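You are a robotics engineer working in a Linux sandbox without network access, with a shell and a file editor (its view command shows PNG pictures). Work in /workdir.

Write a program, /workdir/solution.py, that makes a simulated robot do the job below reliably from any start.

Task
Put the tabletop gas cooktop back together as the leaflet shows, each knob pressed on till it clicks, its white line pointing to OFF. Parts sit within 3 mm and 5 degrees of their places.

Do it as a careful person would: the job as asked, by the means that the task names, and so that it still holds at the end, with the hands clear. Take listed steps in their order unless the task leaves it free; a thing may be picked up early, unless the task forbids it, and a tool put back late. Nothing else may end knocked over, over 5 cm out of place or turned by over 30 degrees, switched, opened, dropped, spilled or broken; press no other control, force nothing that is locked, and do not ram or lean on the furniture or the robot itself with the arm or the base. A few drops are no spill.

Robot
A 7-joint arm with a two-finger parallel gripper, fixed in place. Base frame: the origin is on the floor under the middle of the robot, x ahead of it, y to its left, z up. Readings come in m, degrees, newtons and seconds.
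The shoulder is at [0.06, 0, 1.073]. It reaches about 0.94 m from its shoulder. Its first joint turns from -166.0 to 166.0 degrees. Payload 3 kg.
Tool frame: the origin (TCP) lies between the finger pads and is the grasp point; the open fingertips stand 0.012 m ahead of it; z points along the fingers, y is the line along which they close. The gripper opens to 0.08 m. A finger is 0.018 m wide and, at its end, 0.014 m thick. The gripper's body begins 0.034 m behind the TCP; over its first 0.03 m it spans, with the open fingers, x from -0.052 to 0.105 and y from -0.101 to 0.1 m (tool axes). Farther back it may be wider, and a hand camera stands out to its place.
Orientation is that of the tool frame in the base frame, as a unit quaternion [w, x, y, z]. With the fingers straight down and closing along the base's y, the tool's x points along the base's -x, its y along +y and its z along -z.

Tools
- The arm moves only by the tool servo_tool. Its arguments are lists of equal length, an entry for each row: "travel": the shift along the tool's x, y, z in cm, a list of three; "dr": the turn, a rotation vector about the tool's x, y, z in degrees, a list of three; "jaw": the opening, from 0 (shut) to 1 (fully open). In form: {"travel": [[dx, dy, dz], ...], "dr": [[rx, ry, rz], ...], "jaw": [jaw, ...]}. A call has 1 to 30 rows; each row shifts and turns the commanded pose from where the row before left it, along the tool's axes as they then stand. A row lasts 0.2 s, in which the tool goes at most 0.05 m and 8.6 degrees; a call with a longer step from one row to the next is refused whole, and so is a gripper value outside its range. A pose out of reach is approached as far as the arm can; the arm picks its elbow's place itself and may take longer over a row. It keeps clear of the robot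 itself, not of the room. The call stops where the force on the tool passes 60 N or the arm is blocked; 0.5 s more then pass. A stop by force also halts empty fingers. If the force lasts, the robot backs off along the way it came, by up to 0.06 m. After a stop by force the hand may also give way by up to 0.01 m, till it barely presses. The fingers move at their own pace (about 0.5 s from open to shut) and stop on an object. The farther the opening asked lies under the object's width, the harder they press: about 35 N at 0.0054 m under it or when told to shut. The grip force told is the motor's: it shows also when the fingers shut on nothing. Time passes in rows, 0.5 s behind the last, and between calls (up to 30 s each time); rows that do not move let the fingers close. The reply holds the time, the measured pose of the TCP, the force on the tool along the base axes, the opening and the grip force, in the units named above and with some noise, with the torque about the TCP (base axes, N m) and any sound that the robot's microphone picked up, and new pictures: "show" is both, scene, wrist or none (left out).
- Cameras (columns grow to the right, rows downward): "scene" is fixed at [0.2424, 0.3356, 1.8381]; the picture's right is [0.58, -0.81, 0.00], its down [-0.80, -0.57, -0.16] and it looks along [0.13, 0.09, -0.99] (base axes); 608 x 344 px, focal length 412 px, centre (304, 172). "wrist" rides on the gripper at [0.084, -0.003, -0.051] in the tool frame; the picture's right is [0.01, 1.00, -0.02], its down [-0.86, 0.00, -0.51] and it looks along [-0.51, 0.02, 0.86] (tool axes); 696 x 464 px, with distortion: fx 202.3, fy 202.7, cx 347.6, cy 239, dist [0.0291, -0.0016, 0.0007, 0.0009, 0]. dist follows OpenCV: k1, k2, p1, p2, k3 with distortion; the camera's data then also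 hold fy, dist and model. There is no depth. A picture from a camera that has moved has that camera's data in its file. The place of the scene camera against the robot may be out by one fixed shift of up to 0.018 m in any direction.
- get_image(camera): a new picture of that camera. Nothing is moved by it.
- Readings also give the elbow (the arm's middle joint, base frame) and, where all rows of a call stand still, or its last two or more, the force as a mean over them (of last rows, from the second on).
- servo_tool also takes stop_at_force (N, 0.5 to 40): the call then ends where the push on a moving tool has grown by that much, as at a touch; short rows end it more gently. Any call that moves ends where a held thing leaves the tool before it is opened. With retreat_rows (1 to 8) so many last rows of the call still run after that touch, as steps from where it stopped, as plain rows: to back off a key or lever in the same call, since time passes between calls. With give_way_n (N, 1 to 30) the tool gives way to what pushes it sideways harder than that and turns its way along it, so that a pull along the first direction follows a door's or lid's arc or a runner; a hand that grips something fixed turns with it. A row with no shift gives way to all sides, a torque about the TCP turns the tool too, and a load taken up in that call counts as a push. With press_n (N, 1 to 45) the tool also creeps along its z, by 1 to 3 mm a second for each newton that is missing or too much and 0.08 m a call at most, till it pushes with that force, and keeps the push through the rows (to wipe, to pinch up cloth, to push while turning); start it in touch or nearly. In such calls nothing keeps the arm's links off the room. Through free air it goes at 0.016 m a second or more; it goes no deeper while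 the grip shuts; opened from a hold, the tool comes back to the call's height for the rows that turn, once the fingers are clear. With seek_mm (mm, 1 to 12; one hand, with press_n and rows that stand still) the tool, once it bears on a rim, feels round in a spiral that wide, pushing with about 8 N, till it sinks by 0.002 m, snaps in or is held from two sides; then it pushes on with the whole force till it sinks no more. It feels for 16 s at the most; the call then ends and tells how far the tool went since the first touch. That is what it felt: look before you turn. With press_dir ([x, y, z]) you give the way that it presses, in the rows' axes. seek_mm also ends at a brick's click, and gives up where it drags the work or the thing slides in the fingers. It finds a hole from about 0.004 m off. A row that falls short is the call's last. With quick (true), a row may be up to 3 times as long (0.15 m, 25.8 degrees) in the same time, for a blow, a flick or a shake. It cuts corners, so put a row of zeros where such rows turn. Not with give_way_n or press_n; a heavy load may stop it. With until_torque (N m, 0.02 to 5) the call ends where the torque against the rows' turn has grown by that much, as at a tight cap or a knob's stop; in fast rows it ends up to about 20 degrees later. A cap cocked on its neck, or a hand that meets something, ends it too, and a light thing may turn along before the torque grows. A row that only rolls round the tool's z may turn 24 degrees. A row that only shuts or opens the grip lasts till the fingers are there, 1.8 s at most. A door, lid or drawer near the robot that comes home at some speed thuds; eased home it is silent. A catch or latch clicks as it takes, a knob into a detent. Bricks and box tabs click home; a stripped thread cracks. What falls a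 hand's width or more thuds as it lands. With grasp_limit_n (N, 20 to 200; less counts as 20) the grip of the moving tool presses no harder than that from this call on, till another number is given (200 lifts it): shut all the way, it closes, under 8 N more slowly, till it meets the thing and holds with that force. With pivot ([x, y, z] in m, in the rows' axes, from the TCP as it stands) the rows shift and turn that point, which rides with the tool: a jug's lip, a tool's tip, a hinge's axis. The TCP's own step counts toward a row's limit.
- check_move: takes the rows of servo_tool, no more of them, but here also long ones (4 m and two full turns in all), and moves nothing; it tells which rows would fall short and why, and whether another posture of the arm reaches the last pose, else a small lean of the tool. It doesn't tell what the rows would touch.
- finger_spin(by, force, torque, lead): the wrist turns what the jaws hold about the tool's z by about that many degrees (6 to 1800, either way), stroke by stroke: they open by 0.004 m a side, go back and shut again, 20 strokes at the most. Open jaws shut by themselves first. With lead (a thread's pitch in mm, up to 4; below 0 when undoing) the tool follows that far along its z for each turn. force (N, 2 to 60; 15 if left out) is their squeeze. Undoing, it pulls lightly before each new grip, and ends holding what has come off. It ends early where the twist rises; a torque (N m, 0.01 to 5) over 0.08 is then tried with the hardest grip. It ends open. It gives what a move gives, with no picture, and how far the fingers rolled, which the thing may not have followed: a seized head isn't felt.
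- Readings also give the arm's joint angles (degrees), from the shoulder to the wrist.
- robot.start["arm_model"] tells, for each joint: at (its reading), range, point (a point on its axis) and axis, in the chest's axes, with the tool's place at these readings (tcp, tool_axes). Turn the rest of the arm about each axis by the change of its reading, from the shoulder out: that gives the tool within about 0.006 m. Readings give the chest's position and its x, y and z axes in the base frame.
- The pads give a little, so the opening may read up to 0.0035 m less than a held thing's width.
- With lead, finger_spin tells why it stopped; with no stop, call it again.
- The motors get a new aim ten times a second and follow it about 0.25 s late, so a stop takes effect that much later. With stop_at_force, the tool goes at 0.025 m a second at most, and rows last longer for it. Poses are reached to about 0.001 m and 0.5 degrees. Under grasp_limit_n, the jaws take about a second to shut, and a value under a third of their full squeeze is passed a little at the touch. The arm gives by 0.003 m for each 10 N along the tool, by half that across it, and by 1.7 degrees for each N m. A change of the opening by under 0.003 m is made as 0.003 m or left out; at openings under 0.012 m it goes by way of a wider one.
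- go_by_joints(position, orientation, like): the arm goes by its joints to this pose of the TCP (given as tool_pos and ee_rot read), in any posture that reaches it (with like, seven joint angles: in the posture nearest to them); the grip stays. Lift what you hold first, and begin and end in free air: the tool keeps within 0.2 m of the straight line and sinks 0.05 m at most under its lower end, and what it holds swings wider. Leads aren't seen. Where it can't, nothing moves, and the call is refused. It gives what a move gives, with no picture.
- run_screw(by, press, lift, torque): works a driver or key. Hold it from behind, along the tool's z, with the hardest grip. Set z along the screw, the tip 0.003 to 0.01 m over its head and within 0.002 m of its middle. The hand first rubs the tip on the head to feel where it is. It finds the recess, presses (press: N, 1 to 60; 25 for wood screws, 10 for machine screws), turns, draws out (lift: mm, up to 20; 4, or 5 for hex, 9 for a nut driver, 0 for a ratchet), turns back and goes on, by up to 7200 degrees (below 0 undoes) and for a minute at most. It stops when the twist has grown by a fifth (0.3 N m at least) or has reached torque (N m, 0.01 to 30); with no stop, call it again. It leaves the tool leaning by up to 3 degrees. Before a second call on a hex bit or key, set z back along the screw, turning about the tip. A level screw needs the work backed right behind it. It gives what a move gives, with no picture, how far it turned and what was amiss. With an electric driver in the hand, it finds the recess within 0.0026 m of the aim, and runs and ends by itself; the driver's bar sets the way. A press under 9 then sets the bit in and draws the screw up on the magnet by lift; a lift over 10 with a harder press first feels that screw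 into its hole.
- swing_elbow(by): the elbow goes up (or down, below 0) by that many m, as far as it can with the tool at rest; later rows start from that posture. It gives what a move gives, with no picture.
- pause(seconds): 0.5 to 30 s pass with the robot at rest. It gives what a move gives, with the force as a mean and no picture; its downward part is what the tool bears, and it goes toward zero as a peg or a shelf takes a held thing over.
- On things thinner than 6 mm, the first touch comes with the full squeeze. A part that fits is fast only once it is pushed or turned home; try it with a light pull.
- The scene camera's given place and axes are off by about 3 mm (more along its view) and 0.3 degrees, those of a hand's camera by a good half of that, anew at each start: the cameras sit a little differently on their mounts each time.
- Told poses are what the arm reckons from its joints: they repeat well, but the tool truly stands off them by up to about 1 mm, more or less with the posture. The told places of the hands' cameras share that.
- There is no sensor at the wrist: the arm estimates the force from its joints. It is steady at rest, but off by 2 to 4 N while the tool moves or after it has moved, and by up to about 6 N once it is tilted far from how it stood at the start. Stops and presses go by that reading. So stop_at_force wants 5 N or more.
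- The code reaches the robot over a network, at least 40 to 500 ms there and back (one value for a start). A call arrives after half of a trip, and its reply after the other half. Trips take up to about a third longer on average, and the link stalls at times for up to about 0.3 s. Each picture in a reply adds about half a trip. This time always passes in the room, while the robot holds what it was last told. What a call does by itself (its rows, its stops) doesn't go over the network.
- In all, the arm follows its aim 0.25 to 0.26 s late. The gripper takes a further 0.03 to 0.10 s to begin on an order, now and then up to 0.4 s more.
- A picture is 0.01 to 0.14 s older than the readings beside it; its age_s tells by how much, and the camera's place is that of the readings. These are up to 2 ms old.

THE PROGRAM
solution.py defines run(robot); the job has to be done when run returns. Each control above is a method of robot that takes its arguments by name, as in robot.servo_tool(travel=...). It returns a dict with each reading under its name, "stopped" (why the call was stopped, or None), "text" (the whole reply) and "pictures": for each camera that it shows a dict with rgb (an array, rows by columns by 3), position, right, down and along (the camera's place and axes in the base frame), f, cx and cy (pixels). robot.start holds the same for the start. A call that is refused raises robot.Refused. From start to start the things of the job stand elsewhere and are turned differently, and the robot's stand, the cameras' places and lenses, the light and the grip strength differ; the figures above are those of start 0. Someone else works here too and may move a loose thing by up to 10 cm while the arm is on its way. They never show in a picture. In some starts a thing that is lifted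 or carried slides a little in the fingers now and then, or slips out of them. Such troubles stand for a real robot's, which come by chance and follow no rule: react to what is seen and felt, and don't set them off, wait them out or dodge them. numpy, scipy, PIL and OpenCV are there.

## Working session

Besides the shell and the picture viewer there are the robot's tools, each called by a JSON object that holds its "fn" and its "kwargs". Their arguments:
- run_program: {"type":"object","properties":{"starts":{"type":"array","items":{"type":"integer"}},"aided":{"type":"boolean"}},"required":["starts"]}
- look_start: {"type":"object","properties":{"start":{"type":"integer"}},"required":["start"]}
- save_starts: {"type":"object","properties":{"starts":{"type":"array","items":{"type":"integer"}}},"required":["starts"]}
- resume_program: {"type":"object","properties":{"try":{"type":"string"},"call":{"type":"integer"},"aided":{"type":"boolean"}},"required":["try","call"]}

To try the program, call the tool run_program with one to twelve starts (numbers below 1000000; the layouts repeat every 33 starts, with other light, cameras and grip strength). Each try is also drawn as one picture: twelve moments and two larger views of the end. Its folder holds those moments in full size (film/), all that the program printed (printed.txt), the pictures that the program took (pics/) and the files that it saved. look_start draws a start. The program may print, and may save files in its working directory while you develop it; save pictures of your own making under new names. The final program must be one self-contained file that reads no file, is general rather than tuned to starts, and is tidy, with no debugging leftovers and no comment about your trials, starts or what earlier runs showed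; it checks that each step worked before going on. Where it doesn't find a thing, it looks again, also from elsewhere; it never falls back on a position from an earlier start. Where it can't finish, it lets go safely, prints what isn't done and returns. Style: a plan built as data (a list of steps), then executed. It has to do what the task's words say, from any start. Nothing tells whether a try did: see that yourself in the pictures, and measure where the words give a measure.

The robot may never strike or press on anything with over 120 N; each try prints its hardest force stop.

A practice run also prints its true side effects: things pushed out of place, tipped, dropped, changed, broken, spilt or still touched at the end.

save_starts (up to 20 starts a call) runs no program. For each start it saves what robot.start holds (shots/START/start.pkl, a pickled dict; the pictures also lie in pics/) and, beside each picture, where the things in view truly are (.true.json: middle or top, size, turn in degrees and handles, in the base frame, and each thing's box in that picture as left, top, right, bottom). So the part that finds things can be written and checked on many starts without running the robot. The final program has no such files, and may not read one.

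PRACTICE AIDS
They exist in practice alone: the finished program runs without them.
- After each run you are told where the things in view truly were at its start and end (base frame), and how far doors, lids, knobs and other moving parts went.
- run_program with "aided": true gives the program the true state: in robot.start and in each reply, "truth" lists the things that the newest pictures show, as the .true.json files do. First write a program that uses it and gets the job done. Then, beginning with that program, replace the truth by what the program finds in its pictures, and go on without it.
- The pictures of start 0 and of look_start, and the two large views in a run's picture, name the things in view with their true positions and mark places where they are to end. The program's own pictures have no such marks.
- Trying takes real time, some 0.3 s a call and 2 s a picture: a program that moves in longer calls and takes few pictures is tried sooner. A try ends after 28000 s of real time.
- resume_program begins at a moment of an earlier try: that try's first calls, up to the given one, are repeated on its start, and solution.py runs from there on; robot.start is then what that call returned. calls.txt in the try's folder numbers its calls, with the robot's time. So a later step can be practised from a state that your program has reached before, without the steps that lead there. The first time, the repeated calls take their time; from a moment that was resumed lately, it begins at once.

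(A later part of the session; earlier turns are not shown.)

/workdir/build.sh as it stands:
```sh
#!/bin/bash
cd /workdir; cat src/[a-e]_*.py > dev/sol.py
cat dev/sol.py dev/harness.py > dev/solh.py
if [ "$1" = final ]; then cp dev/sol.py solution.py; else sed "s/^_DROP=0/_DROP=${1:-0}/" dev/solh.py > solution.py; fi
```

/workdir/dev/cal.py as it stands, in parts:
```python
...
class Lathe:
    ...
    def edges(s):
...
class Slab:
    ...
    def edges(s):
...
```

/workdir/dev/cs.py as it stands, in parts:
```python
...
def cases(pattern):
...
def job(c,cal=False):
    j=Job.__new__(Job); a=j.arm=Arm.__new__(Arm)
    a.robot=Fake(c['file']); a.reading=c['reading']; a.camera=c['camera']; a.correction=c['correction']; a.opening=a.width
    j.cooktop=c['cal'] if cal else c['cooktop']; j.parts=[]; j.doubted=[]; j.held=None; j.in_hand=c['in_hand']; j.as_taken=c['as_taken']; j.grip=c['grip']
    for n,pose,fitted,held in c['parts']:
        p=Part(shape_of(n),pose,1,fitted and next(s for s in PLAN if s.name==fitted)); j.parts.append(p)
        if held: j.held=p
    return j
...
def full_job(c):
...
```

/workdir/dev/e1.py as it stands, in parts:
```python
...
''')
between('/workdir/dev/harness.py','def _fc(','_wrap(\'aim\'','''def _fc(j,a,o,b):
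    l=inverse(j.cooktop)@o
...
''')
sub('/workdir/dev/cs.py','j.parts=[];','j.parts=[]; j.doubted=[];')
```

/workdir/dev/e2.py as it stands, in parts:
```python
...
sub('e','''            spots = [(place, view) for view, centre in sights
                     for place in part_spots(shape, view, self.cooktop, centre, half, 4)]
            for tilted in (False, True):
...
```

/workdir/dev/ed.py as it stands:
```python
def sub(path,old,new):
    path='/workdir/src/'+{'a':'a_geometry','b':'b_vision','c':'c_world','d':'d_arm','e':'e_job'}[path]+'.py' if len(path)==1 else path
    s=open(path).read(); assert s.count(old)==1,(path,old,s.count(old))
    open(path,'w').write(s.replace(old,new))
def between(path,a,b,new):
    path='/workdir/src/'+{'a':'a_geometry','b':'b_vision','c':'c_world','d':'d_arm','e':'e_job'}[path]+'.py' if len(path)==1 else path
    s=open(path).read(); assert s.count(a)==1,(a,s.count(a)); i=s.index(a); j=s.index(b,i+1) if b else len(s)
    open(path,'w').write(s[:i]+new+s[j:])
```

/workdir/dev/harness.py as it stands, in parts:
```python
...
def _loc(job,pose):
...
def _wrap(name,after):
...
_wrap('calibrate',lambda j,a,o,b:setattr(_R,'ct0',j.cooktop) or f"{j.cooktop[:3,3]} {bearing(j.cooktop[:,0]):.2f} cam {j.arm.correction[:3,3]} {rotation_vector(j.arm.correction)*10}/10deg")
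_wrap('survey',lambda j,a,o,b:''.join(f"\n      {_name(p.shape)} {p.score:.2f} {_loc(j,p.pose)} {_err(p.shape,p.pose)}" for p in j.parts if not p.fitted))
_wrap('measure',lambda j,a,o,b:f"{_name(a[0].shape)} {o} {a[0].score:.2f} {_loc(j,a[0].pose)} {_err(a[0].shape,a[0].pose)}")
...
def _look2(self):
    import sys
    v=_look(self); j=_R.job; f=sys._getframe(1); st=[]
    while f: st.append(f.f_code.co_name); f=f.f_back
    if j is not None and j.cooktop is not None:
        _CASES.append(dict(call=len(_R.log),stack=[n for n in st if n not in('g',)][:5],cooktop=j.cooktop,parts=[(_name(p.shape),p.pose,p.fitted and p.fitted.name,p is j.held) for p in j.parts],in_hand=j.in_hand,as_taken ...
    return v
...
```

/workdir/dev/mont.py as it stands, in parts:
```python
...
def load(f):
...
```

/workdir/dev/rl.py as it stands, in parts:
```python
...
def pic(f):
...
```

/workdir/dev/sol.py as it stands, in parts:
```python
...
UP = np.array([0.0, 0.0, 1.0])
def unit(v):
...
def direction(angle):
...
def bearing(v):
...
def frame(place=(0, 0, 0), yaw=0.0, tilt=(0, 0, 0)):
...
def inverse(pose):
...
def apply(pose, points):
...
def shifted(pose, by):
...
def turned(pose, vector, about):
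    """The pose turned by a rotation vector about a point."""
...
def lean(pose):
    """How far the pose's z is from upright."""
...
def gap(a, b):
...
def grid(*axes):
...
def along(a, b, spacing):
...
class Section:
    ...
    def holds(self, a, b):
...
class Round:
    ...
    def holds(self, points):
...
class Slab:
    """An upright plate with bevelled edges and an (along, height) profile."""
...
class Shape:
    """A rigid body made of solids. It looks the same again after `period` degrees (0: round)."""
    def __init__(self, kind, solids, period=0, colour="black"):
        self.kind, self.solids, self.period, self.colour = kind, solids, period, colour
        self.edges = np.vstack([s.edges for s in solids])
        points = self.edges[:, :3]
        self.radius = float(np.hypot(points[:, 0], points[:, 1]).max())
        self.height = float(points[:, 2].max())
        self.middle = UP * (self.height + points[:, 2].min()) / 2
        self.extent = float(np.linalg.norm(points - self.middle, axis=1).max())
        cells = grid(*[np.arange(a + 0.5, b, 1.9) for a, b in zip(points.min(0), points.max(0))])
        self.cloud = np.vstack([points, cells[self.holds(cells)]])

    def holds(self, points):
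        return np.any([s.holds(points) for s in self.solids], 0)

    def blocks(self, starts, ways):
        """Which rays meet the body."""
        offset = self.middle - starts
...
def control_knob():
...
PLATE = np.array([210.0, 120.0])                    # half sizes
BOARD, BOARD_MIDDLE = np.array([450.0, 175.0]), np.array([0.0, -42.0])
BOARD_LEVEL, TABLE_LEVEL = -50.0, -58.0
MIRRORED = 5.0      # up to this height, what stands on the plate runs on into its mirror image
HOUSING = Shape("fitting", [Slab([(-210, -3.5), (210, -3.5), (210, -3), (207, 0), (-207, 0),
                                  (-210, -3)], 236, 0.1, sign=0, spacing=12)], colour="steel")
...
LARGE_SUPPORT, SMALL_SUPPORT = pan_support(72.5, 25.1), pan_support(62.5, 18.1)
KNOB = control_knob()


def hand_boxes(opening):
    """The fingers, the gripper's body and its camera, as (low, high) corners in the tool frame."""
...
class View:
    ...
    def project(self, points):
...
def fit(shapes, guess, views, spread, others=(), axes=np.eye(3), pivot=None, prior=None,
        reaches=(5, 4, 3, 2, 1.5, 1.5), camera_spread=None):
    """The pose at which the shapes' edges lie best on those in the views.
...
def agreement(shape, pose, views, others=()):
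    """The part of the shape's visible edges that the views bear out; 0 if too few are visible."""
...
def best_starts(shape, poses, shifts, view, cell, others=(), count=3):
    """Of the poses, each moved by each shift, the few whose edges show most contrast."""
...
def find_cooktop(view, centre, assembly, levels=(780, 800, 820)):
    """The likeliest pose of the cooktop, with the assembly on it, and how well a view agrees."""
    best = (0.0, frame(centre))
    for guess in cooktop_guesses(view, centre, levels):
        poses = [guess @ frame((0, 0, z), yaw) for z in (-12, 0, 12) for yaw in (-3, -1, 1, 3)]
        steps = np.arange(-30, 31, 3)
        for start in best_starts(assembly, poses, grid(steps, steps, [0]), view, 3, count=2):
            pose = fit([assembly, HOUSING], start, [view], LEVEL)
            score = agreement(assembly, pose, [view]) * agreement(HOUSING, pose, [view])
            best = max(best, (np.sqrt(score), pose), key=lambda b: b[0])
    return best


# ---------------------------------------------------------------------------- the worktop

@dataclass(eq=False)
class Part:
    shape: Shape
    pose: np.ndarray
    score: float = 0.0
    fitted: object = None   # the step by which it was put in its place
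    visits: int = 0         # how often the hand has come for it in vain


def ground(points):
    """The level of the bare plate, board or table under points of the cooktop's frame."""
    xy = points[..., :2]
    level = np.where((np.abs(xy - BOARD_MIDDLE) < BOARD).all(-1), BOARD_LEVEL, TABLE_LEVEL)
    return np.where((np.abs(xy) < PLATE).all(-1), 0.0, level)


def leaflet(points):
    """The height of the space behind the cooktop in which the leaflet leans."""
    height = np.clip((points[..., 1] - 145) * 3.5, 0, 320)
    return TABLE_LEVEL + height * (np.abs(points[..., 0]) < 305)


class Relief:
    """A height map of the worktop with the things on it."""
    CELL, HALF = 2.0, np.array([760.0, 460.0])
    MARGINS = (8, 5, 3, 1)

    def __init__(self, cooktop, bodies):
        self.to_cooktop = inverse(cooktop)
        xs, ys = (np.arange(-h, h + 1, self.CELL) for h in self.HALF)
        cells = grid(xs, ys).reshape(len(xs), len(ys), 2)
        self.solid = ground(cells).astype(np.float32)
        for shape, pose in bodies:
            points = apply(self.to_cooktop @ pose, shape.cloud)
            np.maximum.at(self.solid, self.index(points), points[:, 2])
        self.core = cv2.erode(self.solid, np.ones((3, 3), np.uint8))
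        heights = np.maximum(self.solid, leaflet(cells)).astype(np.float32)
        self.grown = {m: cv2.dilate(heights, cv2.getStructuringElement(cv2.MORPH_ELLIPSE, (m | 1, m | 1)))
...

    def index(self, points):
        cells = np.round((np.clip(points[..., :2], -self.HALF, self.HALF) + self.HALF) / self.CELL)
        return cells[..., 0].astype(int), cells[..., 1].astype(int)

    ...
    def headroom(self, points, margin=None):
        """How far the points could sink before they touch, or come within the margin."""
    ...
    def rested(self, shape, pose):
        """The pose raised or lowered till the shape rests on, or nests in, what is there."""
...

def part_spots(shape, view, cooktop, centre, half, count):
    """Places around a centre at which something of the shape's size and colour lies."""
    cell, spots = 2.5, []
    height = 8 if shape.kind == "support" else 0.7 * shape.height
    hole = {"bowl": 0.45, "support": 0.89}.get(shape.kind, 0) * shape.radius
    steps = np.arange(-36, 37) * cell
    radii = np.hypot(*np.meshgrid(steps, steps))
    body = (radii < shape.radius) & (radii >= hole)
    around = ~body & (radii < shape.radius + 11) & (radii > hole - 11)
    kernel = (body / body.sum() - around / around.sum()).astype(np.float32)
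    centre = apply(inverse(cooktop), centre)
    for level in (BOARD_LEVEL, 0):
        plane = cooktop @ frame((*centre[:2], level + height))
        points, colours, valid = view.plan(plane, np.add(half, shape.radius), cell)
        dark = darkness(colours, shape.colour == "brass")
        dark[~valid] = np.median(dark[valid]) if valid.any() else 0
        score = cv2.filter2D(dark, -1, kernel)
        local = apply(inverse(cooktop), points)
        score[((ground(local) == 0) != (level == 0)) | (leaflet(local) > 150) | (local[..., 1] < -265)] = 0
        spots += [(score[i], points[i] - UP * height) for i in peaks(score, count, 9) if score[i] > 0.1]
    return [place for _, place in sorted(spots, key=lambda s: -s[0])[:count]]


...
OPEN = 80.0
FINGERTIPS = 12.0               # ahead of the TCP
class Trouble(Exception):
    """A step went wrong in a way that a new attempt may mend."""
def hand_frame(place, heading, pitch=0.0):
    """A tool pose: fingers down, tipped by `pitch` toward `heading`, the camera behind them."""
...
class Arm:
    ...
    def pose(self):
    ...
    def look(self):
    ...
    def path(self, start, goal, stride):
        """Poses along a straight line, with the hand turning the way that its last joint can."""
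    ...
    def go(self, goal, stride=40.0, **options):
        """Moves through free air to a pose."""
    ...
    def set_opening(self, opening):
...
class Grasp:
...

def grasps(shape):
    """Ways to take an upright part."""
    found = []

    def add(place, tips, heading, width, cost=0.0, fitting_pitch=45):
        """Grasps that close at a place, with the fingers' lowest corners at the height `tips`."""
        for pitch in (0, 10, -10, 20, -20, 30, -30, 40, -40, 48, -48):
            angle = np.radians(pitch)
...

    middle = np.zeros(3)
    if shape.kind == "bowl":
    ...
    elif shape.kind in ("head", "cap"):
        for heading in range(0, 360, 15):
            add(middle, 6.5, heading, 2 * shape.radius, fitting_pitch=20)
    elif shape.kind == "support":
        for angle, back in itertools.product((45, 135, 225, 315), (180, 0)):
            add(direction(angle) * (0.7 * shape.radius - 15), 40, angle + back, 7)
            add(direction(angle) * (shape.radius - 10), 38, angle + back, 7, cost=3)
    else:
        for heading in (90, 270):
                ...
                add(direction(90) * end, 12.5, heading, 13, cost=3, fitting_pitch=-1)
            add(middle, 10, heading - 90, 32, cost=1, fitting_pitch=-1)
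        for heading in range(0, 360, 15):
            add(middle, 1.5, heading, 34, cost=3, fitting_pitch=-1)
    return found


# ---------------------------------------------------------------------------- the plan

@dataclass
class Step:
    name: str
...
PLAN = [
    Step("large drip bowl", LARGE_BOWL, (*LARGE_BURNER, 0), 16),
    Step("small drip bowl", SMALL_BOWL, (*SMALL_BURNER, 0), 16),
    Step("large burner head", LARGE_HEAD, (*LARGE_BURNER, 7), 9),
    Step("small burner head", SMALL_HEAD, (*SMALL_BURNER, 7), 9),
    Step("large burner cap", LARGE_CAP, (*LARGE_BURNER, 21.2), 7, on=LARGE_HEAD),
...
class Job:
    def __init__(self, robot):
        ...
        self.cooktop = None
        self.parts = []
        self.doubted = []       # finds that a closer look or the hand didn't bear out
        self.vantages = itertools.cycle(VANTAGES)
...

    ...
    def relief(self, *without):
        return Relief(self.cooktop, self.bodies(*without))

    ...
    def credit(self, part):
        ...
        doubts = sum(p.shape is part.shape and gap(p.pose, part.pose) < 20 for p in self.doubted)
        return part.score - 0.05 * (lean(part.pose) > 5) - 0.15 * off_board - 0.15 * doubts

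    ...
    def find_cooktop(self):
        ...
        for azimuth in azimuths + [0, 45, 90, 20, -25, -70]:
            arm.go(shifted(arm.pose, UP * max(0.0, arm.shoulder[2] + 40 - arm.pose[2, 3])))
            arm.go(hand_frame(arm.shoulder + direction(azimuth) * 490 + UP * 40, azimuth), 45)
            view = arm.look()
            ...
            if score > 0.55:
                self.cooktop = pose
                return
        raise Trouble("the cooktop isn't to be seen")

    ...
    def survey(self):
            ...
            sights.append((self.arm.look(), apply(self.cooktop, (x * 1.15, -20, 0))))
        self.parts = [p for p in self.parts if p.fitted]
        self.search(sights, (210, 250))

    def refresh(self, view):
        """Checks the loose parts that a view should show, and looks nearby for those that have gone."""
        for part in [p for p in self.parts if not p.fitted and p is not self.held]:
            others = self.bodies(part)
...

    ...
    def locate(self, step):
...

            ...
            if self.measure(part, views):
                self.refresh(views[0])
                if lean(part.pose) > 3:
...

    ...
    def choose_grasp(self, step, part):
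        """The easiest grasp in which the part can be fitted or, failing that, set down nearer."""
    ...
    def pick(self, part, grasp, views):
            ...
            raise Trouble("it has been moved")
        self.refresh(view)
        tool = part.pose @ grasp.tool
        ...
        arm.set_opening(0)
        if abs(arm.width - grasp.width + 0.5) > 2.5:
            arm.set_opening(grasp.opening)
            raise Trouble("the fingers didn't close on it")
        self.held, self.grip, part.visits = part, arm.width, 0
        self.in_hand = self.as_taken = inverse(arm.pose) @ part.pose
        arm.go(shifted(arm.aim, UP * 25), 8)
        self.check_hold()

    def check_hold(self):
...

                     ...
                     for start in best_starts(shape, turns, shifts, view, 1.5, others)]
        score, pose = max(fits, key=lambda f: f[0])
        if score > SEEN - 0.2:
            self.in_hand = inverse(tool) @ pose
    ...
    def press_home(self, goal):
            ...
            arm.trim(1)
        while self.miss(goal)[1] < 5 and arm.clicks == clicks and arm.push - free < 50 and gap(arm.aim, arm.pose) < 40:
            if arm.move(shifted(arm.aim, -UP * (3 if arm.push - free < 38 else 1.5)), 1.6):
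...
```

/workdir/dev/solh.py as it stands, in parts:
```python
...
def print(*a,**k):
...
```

```bash
cd /workdir && sed -n 25,58p runs/020_start15/trace.txt | cut -c1-150; tail -5 runs/020_start15/trace.txt | cut -c1-100
```

```text
  [48 t=85 cpu=0.1] measure small drip bowl True 0.82 at [ 479.8 -132.7  -53.1] yaw 46 lean 5.3 
  [50 t=87 cpu=0.4] measure small drip bowl True 0.80 at [ 479.8 -132.6  -53.1] yaw 46 lean 5.5 
  [50 t=87 cpu=0.2] choose_grasp w=3 cost 0.0 fits=True at [ -0.  -52.4  17.5] twist 2 tilt 6 slack 109
  [53 t=93 cpu=0.6] measure small drip bowl True 0.68 at [ 479.7 -132.7  -52.8] yaw 46 lean 5.9 
  [58 t=104 cpu=0.0] check_hold w=3.1 score 0.81 d=[-0.5 -0.9 -0.5] r=[ 0.2 -0.1  0. ]  at [ 480.2 -133.4  -26.9] yaw 46 lean 5.7
  [62 t=110 cpu=0.0] check_hold w=3.1 score 0.89 d=[ 0.1  0.  -0. ] r=[-0.1  0.1 -0. ]  at [115.1  30.6  37.9] yaw 75 lean 0.5
  [64 t=112 cpu=0.0] check_hold w=3.1 score 0.82 d=[ 0.1 -0.1 -0.1] r=[ 0. -0. -0.]  at [115.   30.5  21. ] yaw 75 lean 0.2
  [64 t=112 cpu=0.0] aim goal [-0.3  0.6] off [ 0.4  0.1 20.7] twist -4 slack 134
  [68 t=118 cpu=0.0] lower True [ 0.6 -0.5  0.5] [-0.2 -0.4  0.4] [-0.1  0.6  0.5]
  [68] release at [114.1  30.7   0.6] yaw 75 lean 0.2 F [-2.2, 2.8, -2.3]
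  [74 t=123 cpu=0.0] seen_cooktop 1 views [-1.   0.1] yaw -0.01
  [74 t=123 cpu=0.0] sits small drip bowl True 0.96 off [-1.1  0.8  0. ] 
  [76 t=126 cpu=0.2] measure large burner head True 0.75 at [-165.  -171.9  -50.1] yaw 46 lean 0.1 
  [76 t=126 cpu=0.1] choose_grasp w=57 cost 0.0 fits=True at [ 0.   0.  18.5] twist -22 tilt 0 slack 281
  [79 t=130 cpu=0.1] measure large burner head True 0.81 at [-165.2 -171.9  -49.8] yaw 46 lean 0.1 
  [84 t=136 cpu=0.0] check_hold w=56.9 score 0.87 d=[ 0.2  0.4 -0. ] r=[ 0.  -0.1 -0. ]  at [-165.8 -172.4  -25.3] yaw 46 lean 0.1
  [87 t=141 cpu=0.1] check_hold w=56.9 score 0.86 d=[ 0.1 -0.  -0.1] r=[-0.  0. -0.]  at [-104.5   30.5   37.9] yaw 135 lean 0.1
  [89 t=142 cpu=0.0] check_hold w=56.9 score 0.82 d=[-0.3  0.   0.2] r=[-0.1 -0.1 -0. ]  at [-105.9   29.7   20.4] yaw 135 lean 0.0
  [89 t=142 cpu=0.0] aim goal [-0.  -0.2] off [-0.5  0.4 13.2] twist 78 slack 116
  [92 t=146 cpu=0.0] lower True [-0.4  0.8  0.3] [-0.4 -0.4  0.4]
  [92] release at [-105.    29.3    7.4] yaw 135 lean 0.1 F [-1.3, 2.5, -1.9]
  [97 t=153 cpu=0.0] seen_cooktop 1 views [0. 0.] yaw -0.00
  [97 t=153 cpu=0.0] sits large burner head True 0.71 off [-0.3  0.4  0. ] 
  [99 t=155 cpu=0.2] measure small burner head False 0.85 at [235.  -18.5   8.2] yaw 69 lean 66.3 
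>> [99] small burner head: it isn't where it was seen
  [105 t=165 cpu=7.4] survey 
      small drip bowl 1.00 at [114.6  31.2  -0.4] yaw 46 lean 0.1 
      large burner cap 1.00 at [  63.6 -174.   -49.1] yaw 46 lean 0.2 
      small burner cap 1.00 at [ -16.6 -183.4  -49.4] yaw 46 lean 0.1 
      large pan support 0.98 at [-325.5   42.9  -50. ] yaw 90 lean 0.1 
      cooktop knob 0.95 at [-431.1 -157.3  -49.8] yaw 62 lean 0.3 
      cooktop knob 0.90 at [239.8  91.4 -50.1] yaw -122 lean 0.2 
      small pan support 0.91 at [396.9 124.9 -50.9] yaw 69 lean 6.7 
      small burner head 0.82 at [ 159.  -157.4  -50.1] yaw 46 lean 0.0 
  [323 t=558 cpu=0.1] measure cooktop knob True 0.96 at [239.6  90.6 -49.7] yaw -124 lean 0.1 
>> [323] right knob: the hand can't get at it
>> [324] not done: small drip bowl
>> [324] not done: right knob
END cpu 172 calls 324 t 560 fmax 48
```

```bash
cd /workdir && cat > dev/e3.py <<'E'
from ed import *
sub('e','''    def refresh(self, view):
        """Checks the loose parts that a view should show, and looks nearby for those that have gone."""
        for part in [p for p in self.parts if not p.fitted and p is not self.held]:''','''    def refresh(self, view, target):
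        """Checks the other loose parts in a view of one, and looks nearby for those that have gone."""
        for part in [p for p in self.parts if not p.fitted and p is not target]:''')
sub('e','self.refresh(views[0])','self.refresh(views[0], part)')
sub('e','self.refresh(view)','self.refresh(view, part)')
sub('e','0.05 * (lean(part.pose) > 5) -','lean(part.pose) / 300 -')
sub('e','''            arm.go(shifted(arm.pose, UP * max(0.0, arm.shoulder[2] + 40 - arm.pose[2, 3])))
''','''            if arm.pose[2, 3] < arm.shoulder[2] - 100:
                arm.go(shifted(arm.pose, UP * (arm.shoulder[2] - arm.pose[2, 3])))
''')
E
cd dev && python e3.py && cd .. && ./build.sh; sed -i 's/^part=.*/part=[p for p in j.parts if not p.fitted and p.shape is KNOB][0]/; s/; print(\[(name_of.*//' dev/t6.py; python dev/t6.py
```

```text
all 14 [(3, 'skirt', 330, 2, 0, 25, 91), (3, 'skirt', 330, 2, 0, 30, 99), (3, 'skirt', 320, 2, 10, 30, 94), (3, 'skirt', 330, 2, -10, 30, 113), (3, 'skirt', 330, 2, 10, 30, 81), (3, 'skirt', 320, 2, 20, 30, 78), (1, 'bar', 110, 18, -50, -15, 60), (1, 'skirt', 330, 2, -10, 20, 99), (1, 'skirt', 320, 2, 10, 25, 84), (1, 'skirt', 330, 2, -10, 25, 107), (1, 'ends', 180, 18, 0, -30, 64), (1, 'ends', 180, 18, -10, -30, 35), (1, 'skirt', 150, 2, -10, -30, 81), (1, 'skirt', 140, 2, -20, -30, 78)]
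all, no leaflet 430 [(8, 'bar', 300, 12.5, 0, 0, 39), (8, 'bar', 300, 18, 0, 0, 40), (8, 'bar', 310, 12.5, 0, 0, 39), (8, 'bar', 310, 18, 0, 0, 40), (8, 'bar', 110, 12.5, -10, 0, 37), (8, 'bar', 110, 18, -10, 0, 38), (8, 'bar', 290, 12.5, 10, 0, 37), (8, 'bar', 290, 18, 10, 0, 38), (8, 'bar', 300, 12.5, 10, 0, 32), (8, 'bar', 300, 18, 10, 0, 32), (8, 'bar', 310, 12.5, 10, 0, 26), (8, 'bar', 310, 18, -10, 0, 51), (8, 'bar', 310, 18, 10, 0, 27), (8, 'bar', 110, 12.5, -20, 0, 34)]
bare 15 [(3, 'skirt', 330, 2, 0, 25, 91), (3, 'skirt', 330, 2, 0, 30, 99), (3, 'skirt', 140, 2, -10, -30, 94), (3, 'skirt', 320, 2, 10, 30, 94), (3, 'skirt', 330, 2, -10, 30, 113), (3, 'skirt', 330, 2, 10, 30, 81), (3, 'skirt', 320, 2, 20, 30, 78), (1, 'bar', 110, 18, -50, -15, 60), (1, 'skirt', 330, 2, -10, 20, 99), (1, 'skirt', 320, 2, 10, 25, 84), (1, 'skirt', 330, 2, -10, 25, 107), (1, 'ends', 180, 18, 0, -30, 64), (1, 'ends', 180, 18, -10, -30, 35), (1, 'skirt', 150, 2, -10, -30, 81)]
```

```bash
cd /workdir && cat > dev/t7.py <<'E'
from cs import *
ims=[]
for r,k in (('019_start36',4),('019_start36',6),('019_start38',1),('019_start35',5)):
    C=cases(r); c=C[k]; j=job(c); j.arm.correction=C[-1]['correction']; v=j.arm.look(); a=pic(c['file'])['rgb'].copy()
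    t=next(t for cc in C for t in cc['truth'] if 'leaflet' in t['name'])
    P=frame((t['centre'][0]*1000,t['centre'][1]*1000,t['foot_top_z'][0]*1000),t['yaw'])
    cs=grid([-210,210],[-96.5,96.5],[0,265])
    a=cv2.resize(a,None,fx=1.4,fy=1.4,interpolation=cv2.INTER_CUBIC)
    for p,q in itertools.combinations(cs,2):
        if (p!=q).sum()==1:
            for x in v.project(apply(P,along(p,q,8))): cv2.circle(a,tuple(((x+.5)*1.4-.5).round().astype(int)),1,(255,0,0),-1)
    ims.append(a[::-1,::-1][:420])
cv2.imwrite('/tmp/a.png',np.vstack([np.hstack(ims[:2]),np.hstack(ims[2:])])[:,:,::-1])
E
python dev/t7.py
```

```text
(no output)
```

View /tmp/a.png

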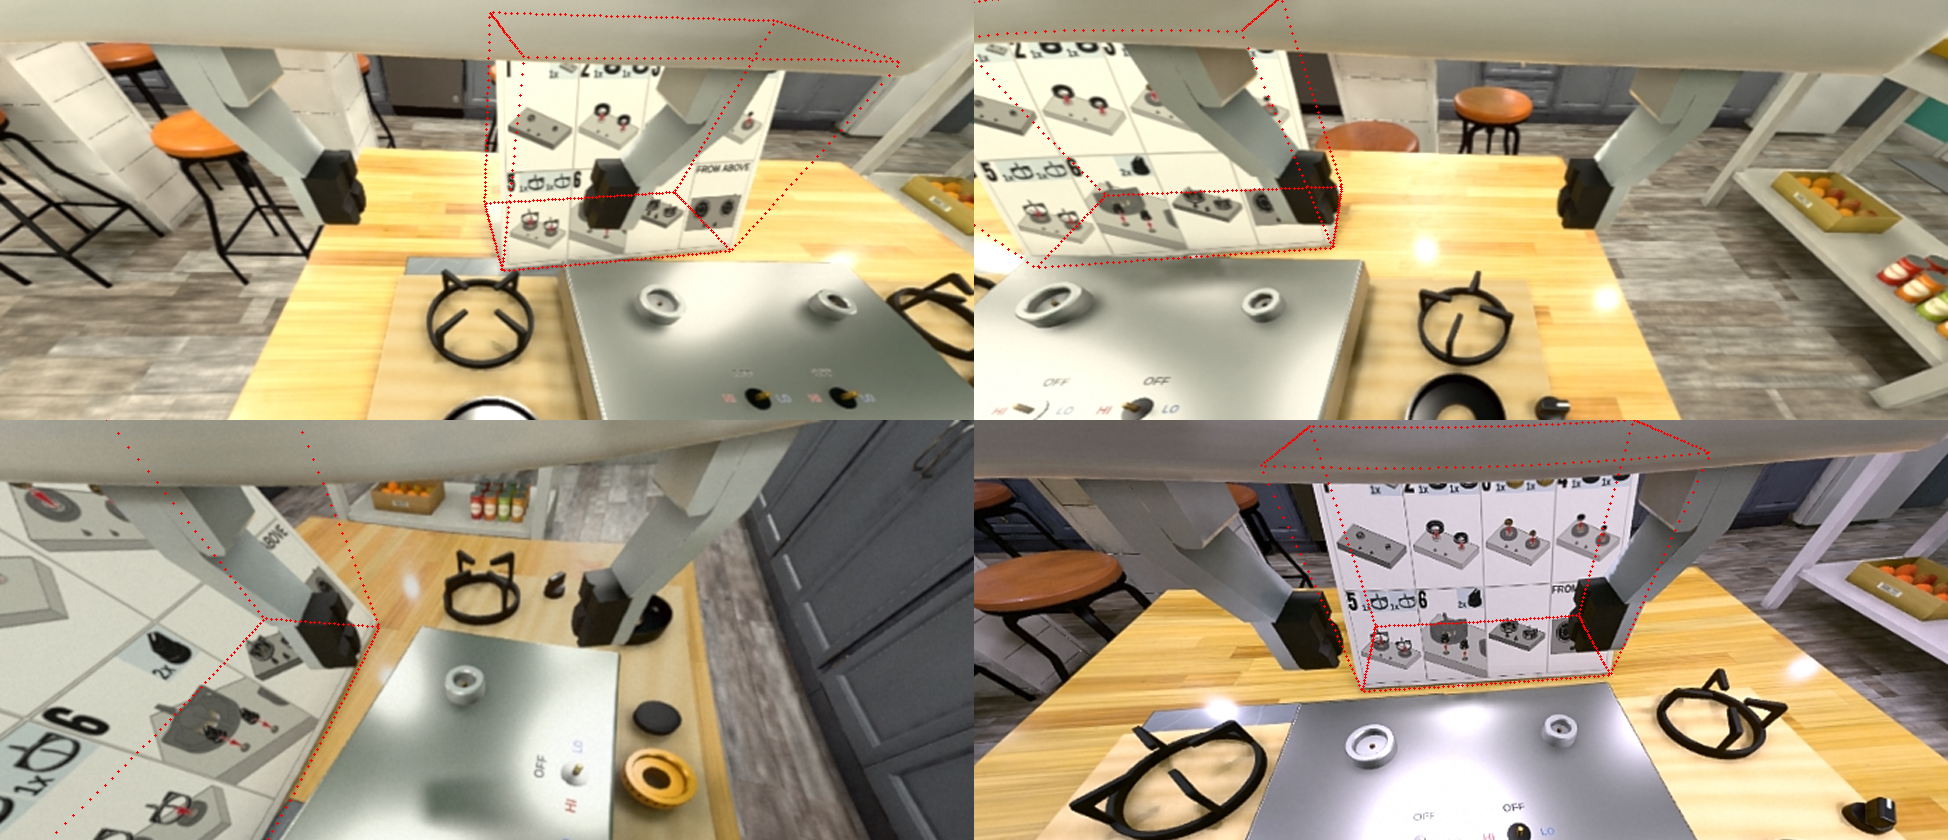

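```bash
cd /workdir && cat > dev/t8.py <<'E'
from cs import *
import time
class L:
    kind,colour='leaflet','white'
    def __init__(s,top,h=265):
        s.s=Slab([(0,0),(5,0),(top+5,h-2),(top,h)],420,0.1,90,sign=0,spacing=8); s.edges=s.s.edges; s.middle=np.array([0,0,0.]); 
    def blocks(s,a,b): return np.zeros(len(a),bool)
D=[]
for r in sorted(glob.glob('/workdir/runs/01[289]*')):
    C=cases(os.path.basename(r)); V=[job(c).arm.look() for c in C if 'survey' in c['stack']][:3]
    t=next(t for cc in C for t in cc['truth'] if 'leaflet' in t['name'])
    P=frame((t['centre'][0]*1000,t['centre'][1]*1000,t['foot_top_z'][0]*1000),t['yaw'])@frame((0,-96.5,0)); D.append((r,V,P,C[5]['cooktop']))
for top in (70,80,90,100,110,120,130,140,150):
    sh=L(top); sc=[]; d=[]
    for r,V,P,ct in D:
        o=[(HOUSING,ct)]; p=fit([sh],P,V,(5,5,.01,.01,.01,2),o); sc.append(agreement(sh,p,V,o)); d.append((inverse(P)@p)[:2,3])
    print(top,np.round(np.mean(sc),2),np.mean(d,0),np.std(d,0))
pickle.dump([(r,P,ct) for r,V,P,ct in D],open('/tmp/leaf.pkl','wb'))
E
python dev/t8.py
```

```text
70 0.56 [-0.03  5.66] [3.62 3.2 ]
80 0.56 [0.48 5.79] [3.44 3.03]
90 0.57 [0.38 5.43] [3.23 3.36]
100 0.59 [1.15 5.71] [2.31 3.46]
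110 0.6 [0.35 6.75] [2.15 2.79]
120 0.64 [0.05 7.1 ] [2.66 1.62]
130 0.68 [0.16 7.01] [2.   2.42]
140 0.7 [-0.65  6.54] [2.12 1.44]
150 0.74 [-1.28  5.21] [2.12 3.31]
```

```bash
cd /workdir && sed -i 's/for top in .*/for top in (150,160,170,175,180,185,190,200):/; s/(0,0),(5,0),(top+5,h-2),(top,h)/(0,3),(5,0),(top+5,h-2),(top,h)/' dev/t8.py && python dev/t8.py
```

```text
150 0.77 [0.11 3.15] [2.67 1.48]
160 0.7 [-0.66  2.12] [2.37 3.19]
170 0.62 [-0.7   1.72] [2.97 2.95]
175 0.6 [-1.24  1.85] [3.03 3.35]
180 0.58 [-1.87  1.48] [3.02 3.63]
185 0.58 [0.35 1.85] [2.86 3.71]
190 0.56 [0.68 2.55] [4.02 2.95]
200 0.55 [1.61 3.53] [2.56 1.16]
```

```bash
cd /workdir && cat > dev/e4.py <<'E'
from ed import *
sub('a','''        self.extent = float(np.linalg.norm(points - self.middle, axis=1).max())
        cells = grid(*[np.arange(a + 0.5, b, 1.9) for a, b in zip(points.min(0), points.max(0))])
        self.cloud = np.vstack([points, cells[self.holds(cells)]])
''','''        self.extent = float(np.linalg.norm(points - self.middle, axis=1).max())

    @functools.cached_property
    def cloud(self):
        """Points that fill the body."""
        points = self.edges[:, :3]
        cells = grid(*[np.arange(a + 0.5, b, 1.9) for a, b in zip(points.min(0), points.max(0))])
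        return np.vstack([points, cells[self.holds(cells)]])
''')
sub('a','''KNOB = control_knob()
''','''KNOB = control_knob()
LEAFLET = Shape("leaflet", [Slab([(0, 3), (5, 0), (153, 262), (148, 265)], 420, 0.1, 90, sign=0, spacing=8)],
                colour="white")
''')
sub('b','''    return best
''','''    return best


def find_leaflet(views, cooktop):
    """The pose of the leaflet behind the cooktop or, where views don't show it, the worst that it may have."""
    others = [(HOUSING, cooktop)]
    poses = [cooktop @ frame((0, 190, TABLE_LEVEL), yaw) for yaw in range(-16, 17, 2)]
    shifts = grid(np.arange(-140, 141, 4), np.arange(-44, 45, 4), [0]) @ cooktop[:3, :3].T
    fits = [fit([LEAFLET], start, views, (9, 9, 0.01, 0.01, 0.01, 3), others)
            for view in views for start in best_starts(LEAFLET, poses, shifts, view, 4, others, 2)]
    score, pose = max(((agreement(LEAFLET, pose, views, others), pose) for pose in fits), key=lambda f: f[0])
    return [pose] if score > 0.6 else [cooktop @ frame((x, 145, TABLE_LEVEL)) for x in (-110, 110)]
''')
between('c','def ground(points):','    def index(self','''def ground(points):
    """The level of the bare plate, board or table under points of the cooktop's frame."""
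    xy = points[..., :2]
    level = np.where((np.abs(xy - BOARD_MIDDLE) < BOARD).all(-1), BOARD_LEVEL, TABLE_LEVEL)
    return np.where((np.abs(xy) < PLATE).all(-1), 0.0, level)


class Relief:
    """A height map of the worktop with the things on it."""
    CELL, HALF = 2.0, np.array([760.0, 460.0])
    MARGINS = (8, 5, 3, 1)

    def __init__(self, cooktop, leaflets, bodies):
        self.cooktop, self.to_cooktop = cooktop, inverse(cooktop)
        xs, ys = (np.arange(-h, h + 1, self.CELL) for h in self.HALF)
        cells = grid(xs, ys, [0]).reshape(len(xs), len(ys), 3)
        self.solid = ground(cells).astype(np.float32)
        for shape, pose in bodies:
            points = apply(self.to_cooktop @ pose, shape.cloud)
            np.maximum.at(self.solid, self.index(points), points[:, 2])
        self.core = cv2.erode(self.solid, np.ones((3, 3), np.uint8))
        local = np.array([apply(inverse(pose) @ cooktop, cells) for pose in leaflets])
        self.leaflet = (np.clip((local[..., 1] + 15) * 1.85, 0, 280) * (np.abs(local[..., 0]) < 225)).max(0)
        heights = np.maximum(self.solid, TABLE_LEVEL + self.leaflet).astype(np.float32)
        self.grown = {m: cv2.dilate(heights, cv2.getStructuringElement(cv2.MORPH_ELLIPSE, (m | 1, m | 1)))
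                      + m / 2 for m in self.MARGINS}

''')
sub('c','def part_spots(shape, view, cooktop, centre, half, count):','def part_spots(shape, view, relief, centre, half, count):')
sub('c','    centre = apply(inverse(cooktop), centre)','    centre = apply(relief.to_cooktop, centre)')
sub('c','plane = cooktop @ frame(','plane = relief.cooktop @ frame(')
sub('c','''        local = apply(inverse(cooktop), points)
        score[((ground(local) == 0) != (level == 0)) | (leaflet(local) > 150) | (local[..., 1] < -265)] = 0
''','''        local = apply(relief.to_cooktop, points)
        score[(ground(local) == 0) != (level == 0)] = 0
        score[(relief.leaflet[relief.index(local)] > 20) | (local[..., 1] < TABLE_FRONT)] = 0
''')
sub('a','BOARD_LEVEL, TABLE_LEVEL = -50.0, -58.0','BOARD_LEVEL, TABLE_LEVEL, TABLE_FRONT = -50.0, -58.0, -265.0')
sub('e','part_spots(shape, view, self.cooktop,','part_spots(shape, view, relief,')
sub('e','Relief(self.cooktop, self.bodies','Relief(self.cooktop, self.leaflets, self.bodies')
sub('e','''        self.parts = []
''','''        self.leaflets = []      # the poses in which the leaflet may stand
        self.parts = []
''')
sub('e','''                self.cooktop = pose
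                return
''','''                self.cooktop, self.leaflets = pose, find_leaflet([], pose)
                return
''')
sub('b','''key=lambda f: f[0])
    return [pose] if''','''key=lambda f: f[0],
                      default=(0.0, None))
    return [pose] if''')
sub('e','''        self.parts = [p for p in self.parts if p.fitted]
''','''        if len(self.leaflets) > 1:
            self.leaflets = find_leaflet([view for view, _ in sights], self.cooktop)
        self.parts = [p for p in self.parts if p.fitted]
''')
between('e','''    def add(place, tips''','''    middle = np.zeros(3)''','''    def add(place, tips, heading, width, cost=0.0, fitting_pitch=45, roll=0):
        """Grasps that close at a place, with the fingers' lowest corners at the height `tips`."""
        for pitch in (0, 10, -10, 20, -20, 30, -30, 40, -40, 48, -48):
            angle = np.radians(pitch)
            tcp = place + UP * (tips + FINGERTIPS * np.cos(angle) + 9 * abs(np.sin(angle)))
            tool = hand_frame(tcp - direction(heading) * 3 * np.sin(angle), heading, pitch)
            tool = turned(tool, direction(heading) * roll, place + UP * (tips + 6))
            found.append(Grasp(tool, width, cost + (pitch / 20) ** 2 + abs(pitch) / 20 + abs(roll) / 3,
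                               abs(pitch) <= fitting_pitch))

''')
between('e','''            add(middle, 10, heading - 90''','''    return found''','''        for heading in range(0, 360, 15):
            add(middle, 1.5, heading, 34, cost=3, fitting_pitch=-1)
            across = np.abs(direction(heading)[:2])
            for roll in (0, 11, -11, 22, -22):
                add(middle, 13 + abs(roll) / 6, heading, min(across @ (31.5, 13), 33), cost=1 + 6 * across.prod(),
                    fitting_pitch=-1, roll=roll)
''')
sub('e','''def grasps(shape):''','''@functools.lru_cache(maxsize=None)
def grasps(shape):''')
sub('e','''        if abs(arm.width - grasp.width + 0.5) > 2.5:
''','''        by_its_bar = part.shape is KNOB and abs(arm.width - 12.5) < 2.5
        if abs(arm.width - grasp.width + 0.5) > (2.5 if grasp.fits else grasp.width / 2) and not by_its_bar:
''')
sub('e','''        self.in_hand = self.as_taken = inverse(arm.pose) @ part.pose
''','''        in_hand = inverse(arm.pose) @ part.pose
        self.in_hand = self.as_taken = squared(in_hand) if by_its_bar else in_hand
''')
sub('e','''

# ---------------------------------------------------------------------------- the plan
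''','''

def squared(in_hand):
    """The pose of a knob in the hand once the fingers have pressed its bar flat between them."""
    axis = np.cross(in_hand[:3, 0], (0, np.sign(in_hand[1, 0]), 0))
    bar = apply(in_hand, (0, 0, 19))
    turn = unit(axis) * np.degrees(np.arcsin(np.linalg.norm(axis)))
    return shifted(turned(in_hand, turn, bar), (0, -bar[1], 0))


# ---------------------------------------------------------------------------- the plan
''')
sub('e','arm.push - free < 50 and','arm.push < 56 and')
sub('/workdir/dev/cs.py','j.doubted=[];','j.doubted=[]; j.leaflets=c.get("leaflets") or find_leaflet([],j.cooktop);')
sub('/workdir/dev/harness.py','cooktop=j.cooktop,','cooktop=j.cooktop,leaflets=j.leaflets,')
sub('/workdir/dev/harness.py',"""_wrap('survey',lambda j,a,o,b:''.join(""","""_wrap('survey',lambda j,a,o,b:('leaflet '+_loc(j,j.leaflets[0]) if len(j.leaflets)==1 else '!!NO LEAFLET')+''.join(""")
E
cd dev && python e4.py && cd .. && ./build.sh; cat > dev/t9.py <<'E'
from cs import *
import time
T={r:P for r,P,ct in pickle.load(open('/tmp/leaf.pkl','rb'))}
for r in sorted(glob.glob('/workdir/runs/01[289]*')+glob.glob('/workdir/runs/020*')):
    C=cases(os.path.basename(r)); V=[job(c).arm.look() for c in C if 'survey' in c['stack']][:3]; ct=C[5]['cooktop']
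    t=time.time(); L=find_leaflet(V,ct); t=time.time()-t
    l=inverse(T.get(r,ct))@L[0]
    print(r[-11:],len(L),round(agreement(LEAFLET,L[0],V,[(HOUSING,ct)]),2),l[:2,3].round(),round(bearing(l[:,0]),1),round(t,1))
E
python dev/t9.py
```

```text
/012_start1 2 0.11 [-94. -51.] 6.8 0.6
012_start10 1 0.82 [4. 2.] -0.5 0.5
012_start11 1 0.7 [5. 3.] 0.1 0.5
/012_start4 1 0.86 [-2.  3.] 0.6 0.6
/018_start1 2 0.12 [-94. -51.] 6.8 0.5
018_start10 1 0.8 [4. 2.] -0.6 0.5
018_start39 1 0.75 [-2.  3.] 0.3 0.5
/018_start4 1 0.84 [-2.  3.] 0.5 0.6
019_start33 1 0.84 [-1.  1.] -1.1 0.5
019_start35 1 0.82 [1. 5.] -0.3 0.6
019_start36 1 0.71 [1. 3.] 0.4 0.6
019_start38 1 0.84 [3. 3.] 0.2 0.6
020_start12 1 0.85 [-27. 195.] 10.2 0.6
020_start13 2 0.11 [-110.  145.] 0.0 0.6
020_start14 1 0.84 [ 55. 207.] 0.6 0.6
020_start15 1 0.73 [ -9. 209.] 6.5 0.6
020_start16 1 0.78 [-25. 206.] -5.9 0.5
020_start17 2 0.11 [-110.  145.] -0.0 0.6
```

```bash
cd /workdir && cat > dev/e5.py <<'E'
from ed import *
between('b','    poses = [cooktop @ frame((0, 190','    fits = [fit([LEAFLET]','''    poses = [cooktop @ frame((x, y, TABLE_LEVEL), yaw)
             for x, y, yaw in grid(range(-120, 121, 60), (165, 190, 215), range(-14, 15, 2))]
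    shifts = grid(range(-30, 31, 4), range(-12, 13, 4), [0]) @ cooktop[:3, :3].T
''')
sub('b','best_starts(LEAFLET, poses, shifts, view, 4, others, 2)','best_starts(LEAFLET, poses, shifts, view, 4, others, 6)')
E
cd dev && python e5.py && cd .. && ./build.sh; python dev/t9.py
```

```text
/012_start1 2 0.11 [-94. -51.] 6.8 1.1
012_start10 1 0.82 [4. 2.] -0.5 1.1
012_start11 1 0.7 [5. 3.] 0.1 1.1
/012_start4 1 0.86 [-2.  3.] 0.6 1.2
/018_start1 1 0.64 [-1.  4.] -0.2 1.1
018_start10 1 0.8 [4. 2.] -0.6 1.1
018_start39 1 0.75 [-2.  3.] 0.3 1.1
/018_start4 1 0.84 [-2.  3.] 0.5 1.2
019_start33 1 0.84 [-1.  1.] -1.1 1.2
019_start35 1 0.84 [-1. -2.] -0.1 1.2
019_start36 1 0.71 [1. 3.] 0.4 1.2
019_start38 1 0.84 [3. 3.] 0.2 1.2
020_start12 1 0.85 [-27. 195.] 10.2 1.2
020_start13 1 0.81 [-69. 159.] 1.8 1.2
020_start14 1 0.84 [ 55. 207.] 0.6 1.2
020_start15 1 0.74 [ -9. 209.] 6.5 1.1
020_start16 1 0.78 [-25. 206.] -5.9 1.1
020_start17 1 0.72 [-66. 168.] 2.8 1.1
```

```bash
cd /workdir && nproc && cat > dev/gb.py <<'E'
"""grasp feasibility after random moves"""
import os; os.environ['OMP_NUM_THREADS']=os.environ['OPENBLAS_NUM_THREADS']='1'
from cs import *
import time,multiprocessing as mp
cv2.setNumThreads(1)
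def one(r):
    rng=np.random.default_rng(1); C=cases(os.path.basename(r)); V=[job(c).arm.look() for c in C if 'survey' in c['stack']][:3]
    j=full_job(next(c for c in C if 'locate' in c['stack'])); j.leaflets=find_leaflet(V,j.cooktop); out=[]; n=0; re=0
    for step in PLAN:
        P=[p for p in j.parts if p.shape is step.shape and not p.fitted]
        if not P: continue
        part=min(P,key=lambda p:gap(p.pose,j.cooktop@frame(step.seat))); p0=part.pose; rel=j.relief(part)
        for k in range(N if lean(p0)<30 else 0):
            for _ in range(50):
                pose=frame(p0[:3,3]+direction(rng.uniform(0,360))*rng.uniform(30,100),bearing(p0[:,0])+rng.uniform(-30,30)); pose[2,3]=j.cooktop[2,3]-49.5
                l=apply(inverse(j.cooktop),pose[:3,3])
                disc=np.array([direction(a)*rr for a in range(0,360,6) for rr in np.arange(0,part.shape.radius+5,3)])
                if rel.headroom(apply(pose,disc))>0 and l[1]>-265+part.shape.radius and rel.leaflet[rel.index(l+disc)].max()<25: break
            else: continue
            part.pose=rel.rested(part.shape,pose); n+=1
            try: re+=not j.choose_grasp(step,part)[1]
            except Trouble: out.append((step.name,l[:2].round().tolist(),round(np.hypot(*(pose[:2,3]-(60,0))))))
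        part.pose=j.cooktop@frame(step.seat); part.fitted=step
    return r[-7:],n,re,out
N=int(sys.argv[2])
with mp.Pool(4) as P:
    for x in P.imap(one,sum([sorted(glob.glob('/workdir/runs/'+p)) for p in sys.argv[1].split()],[])): print(*x)
E
time python dev/gb.py "012_start11 018* 019* 020*" 8
```

```text
2
start11 80 1 []
_start1 72 3 [('large pan support', [-303.0, 101.0], 920), ('large pan support', [-336.0, 99.0], 934), ('large pan support', [-290.0, 109.0], 922)]
start10 72 3 [('small pan support', [353.0, 148.0], 948), ('small pan support', [322.0, 160.0], 951), ('small pan support', [369.0, 151.0], 955), ('small pan support', [315.0, 137.0], 927)]
start39 80 7 []
_start4 80 2 []
start33 80 0 []
start35 80 1 []
start36 80 0 []
start38 80 1 []
start12 80 5 [('left knob', [-465.0, 127.0], 909), ('left knob', [-430.0, 130.0], 896)]
start13 80 2 []
start14 80 0 []
start15 64 0 []
start16 80 0 []
start17 80 1 []
real	2m10.194s
user	4m13.156s
sys	0m0.586s
```

```bash
cd /workdir && cat > dev/e6.py <<'E'
from ed import *
between('e','@dataclass\nclass Grasp:','# ---------------------------------------------------------------------------- the plan','''@dataclass
class Grasp:
    tool: np.ndarray        # the tool in the part's frame
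    width: float            # of the part between the fingers
    cost: float
    fits: bool              # whether the part can be fitted in this grasp, or only set down
    rib: tuple = None       # the (middle, normal, thickness) of a flat piece that the fingers close on

    @property
    def opening(self):
        return min(self.width + 13, OPEN)

    def outcome(self, in_hand, width):
        """How a part sits in the hand once the fingers have closed to a width; None if they missed it."""
        if self.rib and abs(width - self.rib[2] + 0.5) < 2.5:
            middle, normal = apply(in_hand, self.rib[0]), in_hand[:3, :3] @ self.rib[1]
            axis = np.cross(normal, (0, np.sign(normal[1]), 0))
            squared = turned(in_hand, unit(axis) * np.degrees(np.arcsin(np.linalg.norm(axis))), middle)
            return shifted(squared, (0, -middle[1], 0))
        return in_hand if abs(width - self.width + 0.5) < (2.5 if self.fits else self.width / 2) else None


@functools.lru_cache(maxsize=None)
def grasps(shape):
    """Ways to take an upright part."""
    found = []

    def add(place, tips, heading, width, cost=0.0, fitting_pitch=-1, roll=0, rib=None):
        """Grasps that close at a place, with the fingers' lowest corners at the height `tips`."""
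        for pitch in (0, 10, -10, 20, -20, 30, -30, 40, -40, 48, -48):
            angle = np.radians(pitch)
            tcp = place + UP * (tips + FINGERTIPS * np.cos(angle) + 9 * abs(np.sin(angle)))
            tool = hand_frame(tcp - direction(heading) * 3 * np.sin(angle), heading, pitch)
            tool = turned(tool, direction(heading) * roll, place + UP * (tips + 6))
            found.append(Grasp(tool, width, cost + (pitch / 20) ** 2 + abs(pitch) / 20 + abs(roll) / 3,
                               abs(pitch) <= fitting_pitch, rib))

    middle = np.zeros(3)
    if shape.kind == "bowl":
        for angle, side in itertools.product(range(0, 360, 15), (90, -90)):
            add(direction(angle) * (shape.radius - 1.5), 5.5, angle + side, 3, fitting_pitch=30)
    elif shape.kind in ("head", "cap"):
        for heading in range(0, 360, 15):
            add(middle, 6.5, heading, 2 * shape.radius, fitting_pitch=20)
    elif shape.kind == "support":
        for angle, back in itertools.product((45, 135, 225, 315), (180, 0)):
            inner, outer = (direction(angle) * r for r in (0.7 * shape.radius - 15, shape.radius - 10))
            add(inner, 40, angle + back, 7, fitting_pitch=45)
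            add(outer, 38, angle + back, 7, cost=3, fitting_pitch=45)
            for skew in (-36, -18, 18, 36):
                add(outer, 38, angle + back + skew, 7 + abs(skew) / 2.2, cost=4 + abs(skew) / 4,
                    rib=(outer + UP * 45, direction(angle + 90), 7))
    else:
        bar = (UP * 19, direction(0), 13)
        for heading in (90, 270):
            add(middle, 12.5, heading, 13, fitting_pitch=10, rib=bar)
            for end in (-10, 10):
                add(direction(90) * end, 12.5, heading, 13, cost=3, rib=bar)
        for heading in range(0, 360, 15):
            add(middle, 1.5, heading, 34, cost=3)
            across = np.abs(direction(heading)[:2])
            for roll in (0, 11, -11, 22, -22):
                add(middle, 13 + abs(roll) / 6, heading, min(across @ (31.5, 13), 33),
                    cost=1 + 6 * across.prod(), roll=roll, rib=bar)
    return found


''')
between('e','        by_its_bar = ','        arm.go(shifted(arm.aim, UP * 25), 8)','''        self.in_hand = self.as_taken = grasp.outcome(inverse(arm.pose) @ part.pose, arm.width)
        if self.in_hand is None:
            arm.set_opening(grasp.opening)
            raise Trouble("the fingers didn't close on it")
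        self.held, self.grip, part.visits = part, arm.width, 0
''')
E
cd dev && python e6.py && cd .. && ./build.sh; python dev/gb.py "018_start1 018_start10" 8
```

```text
_start1 72 5 [('large pan support', [-290.0, 109.0], 922)]
start10 72 5 [('small pan support', [322.0, 160.0], 951), ('small pan support', [369.0, 151.0], 955)]
```

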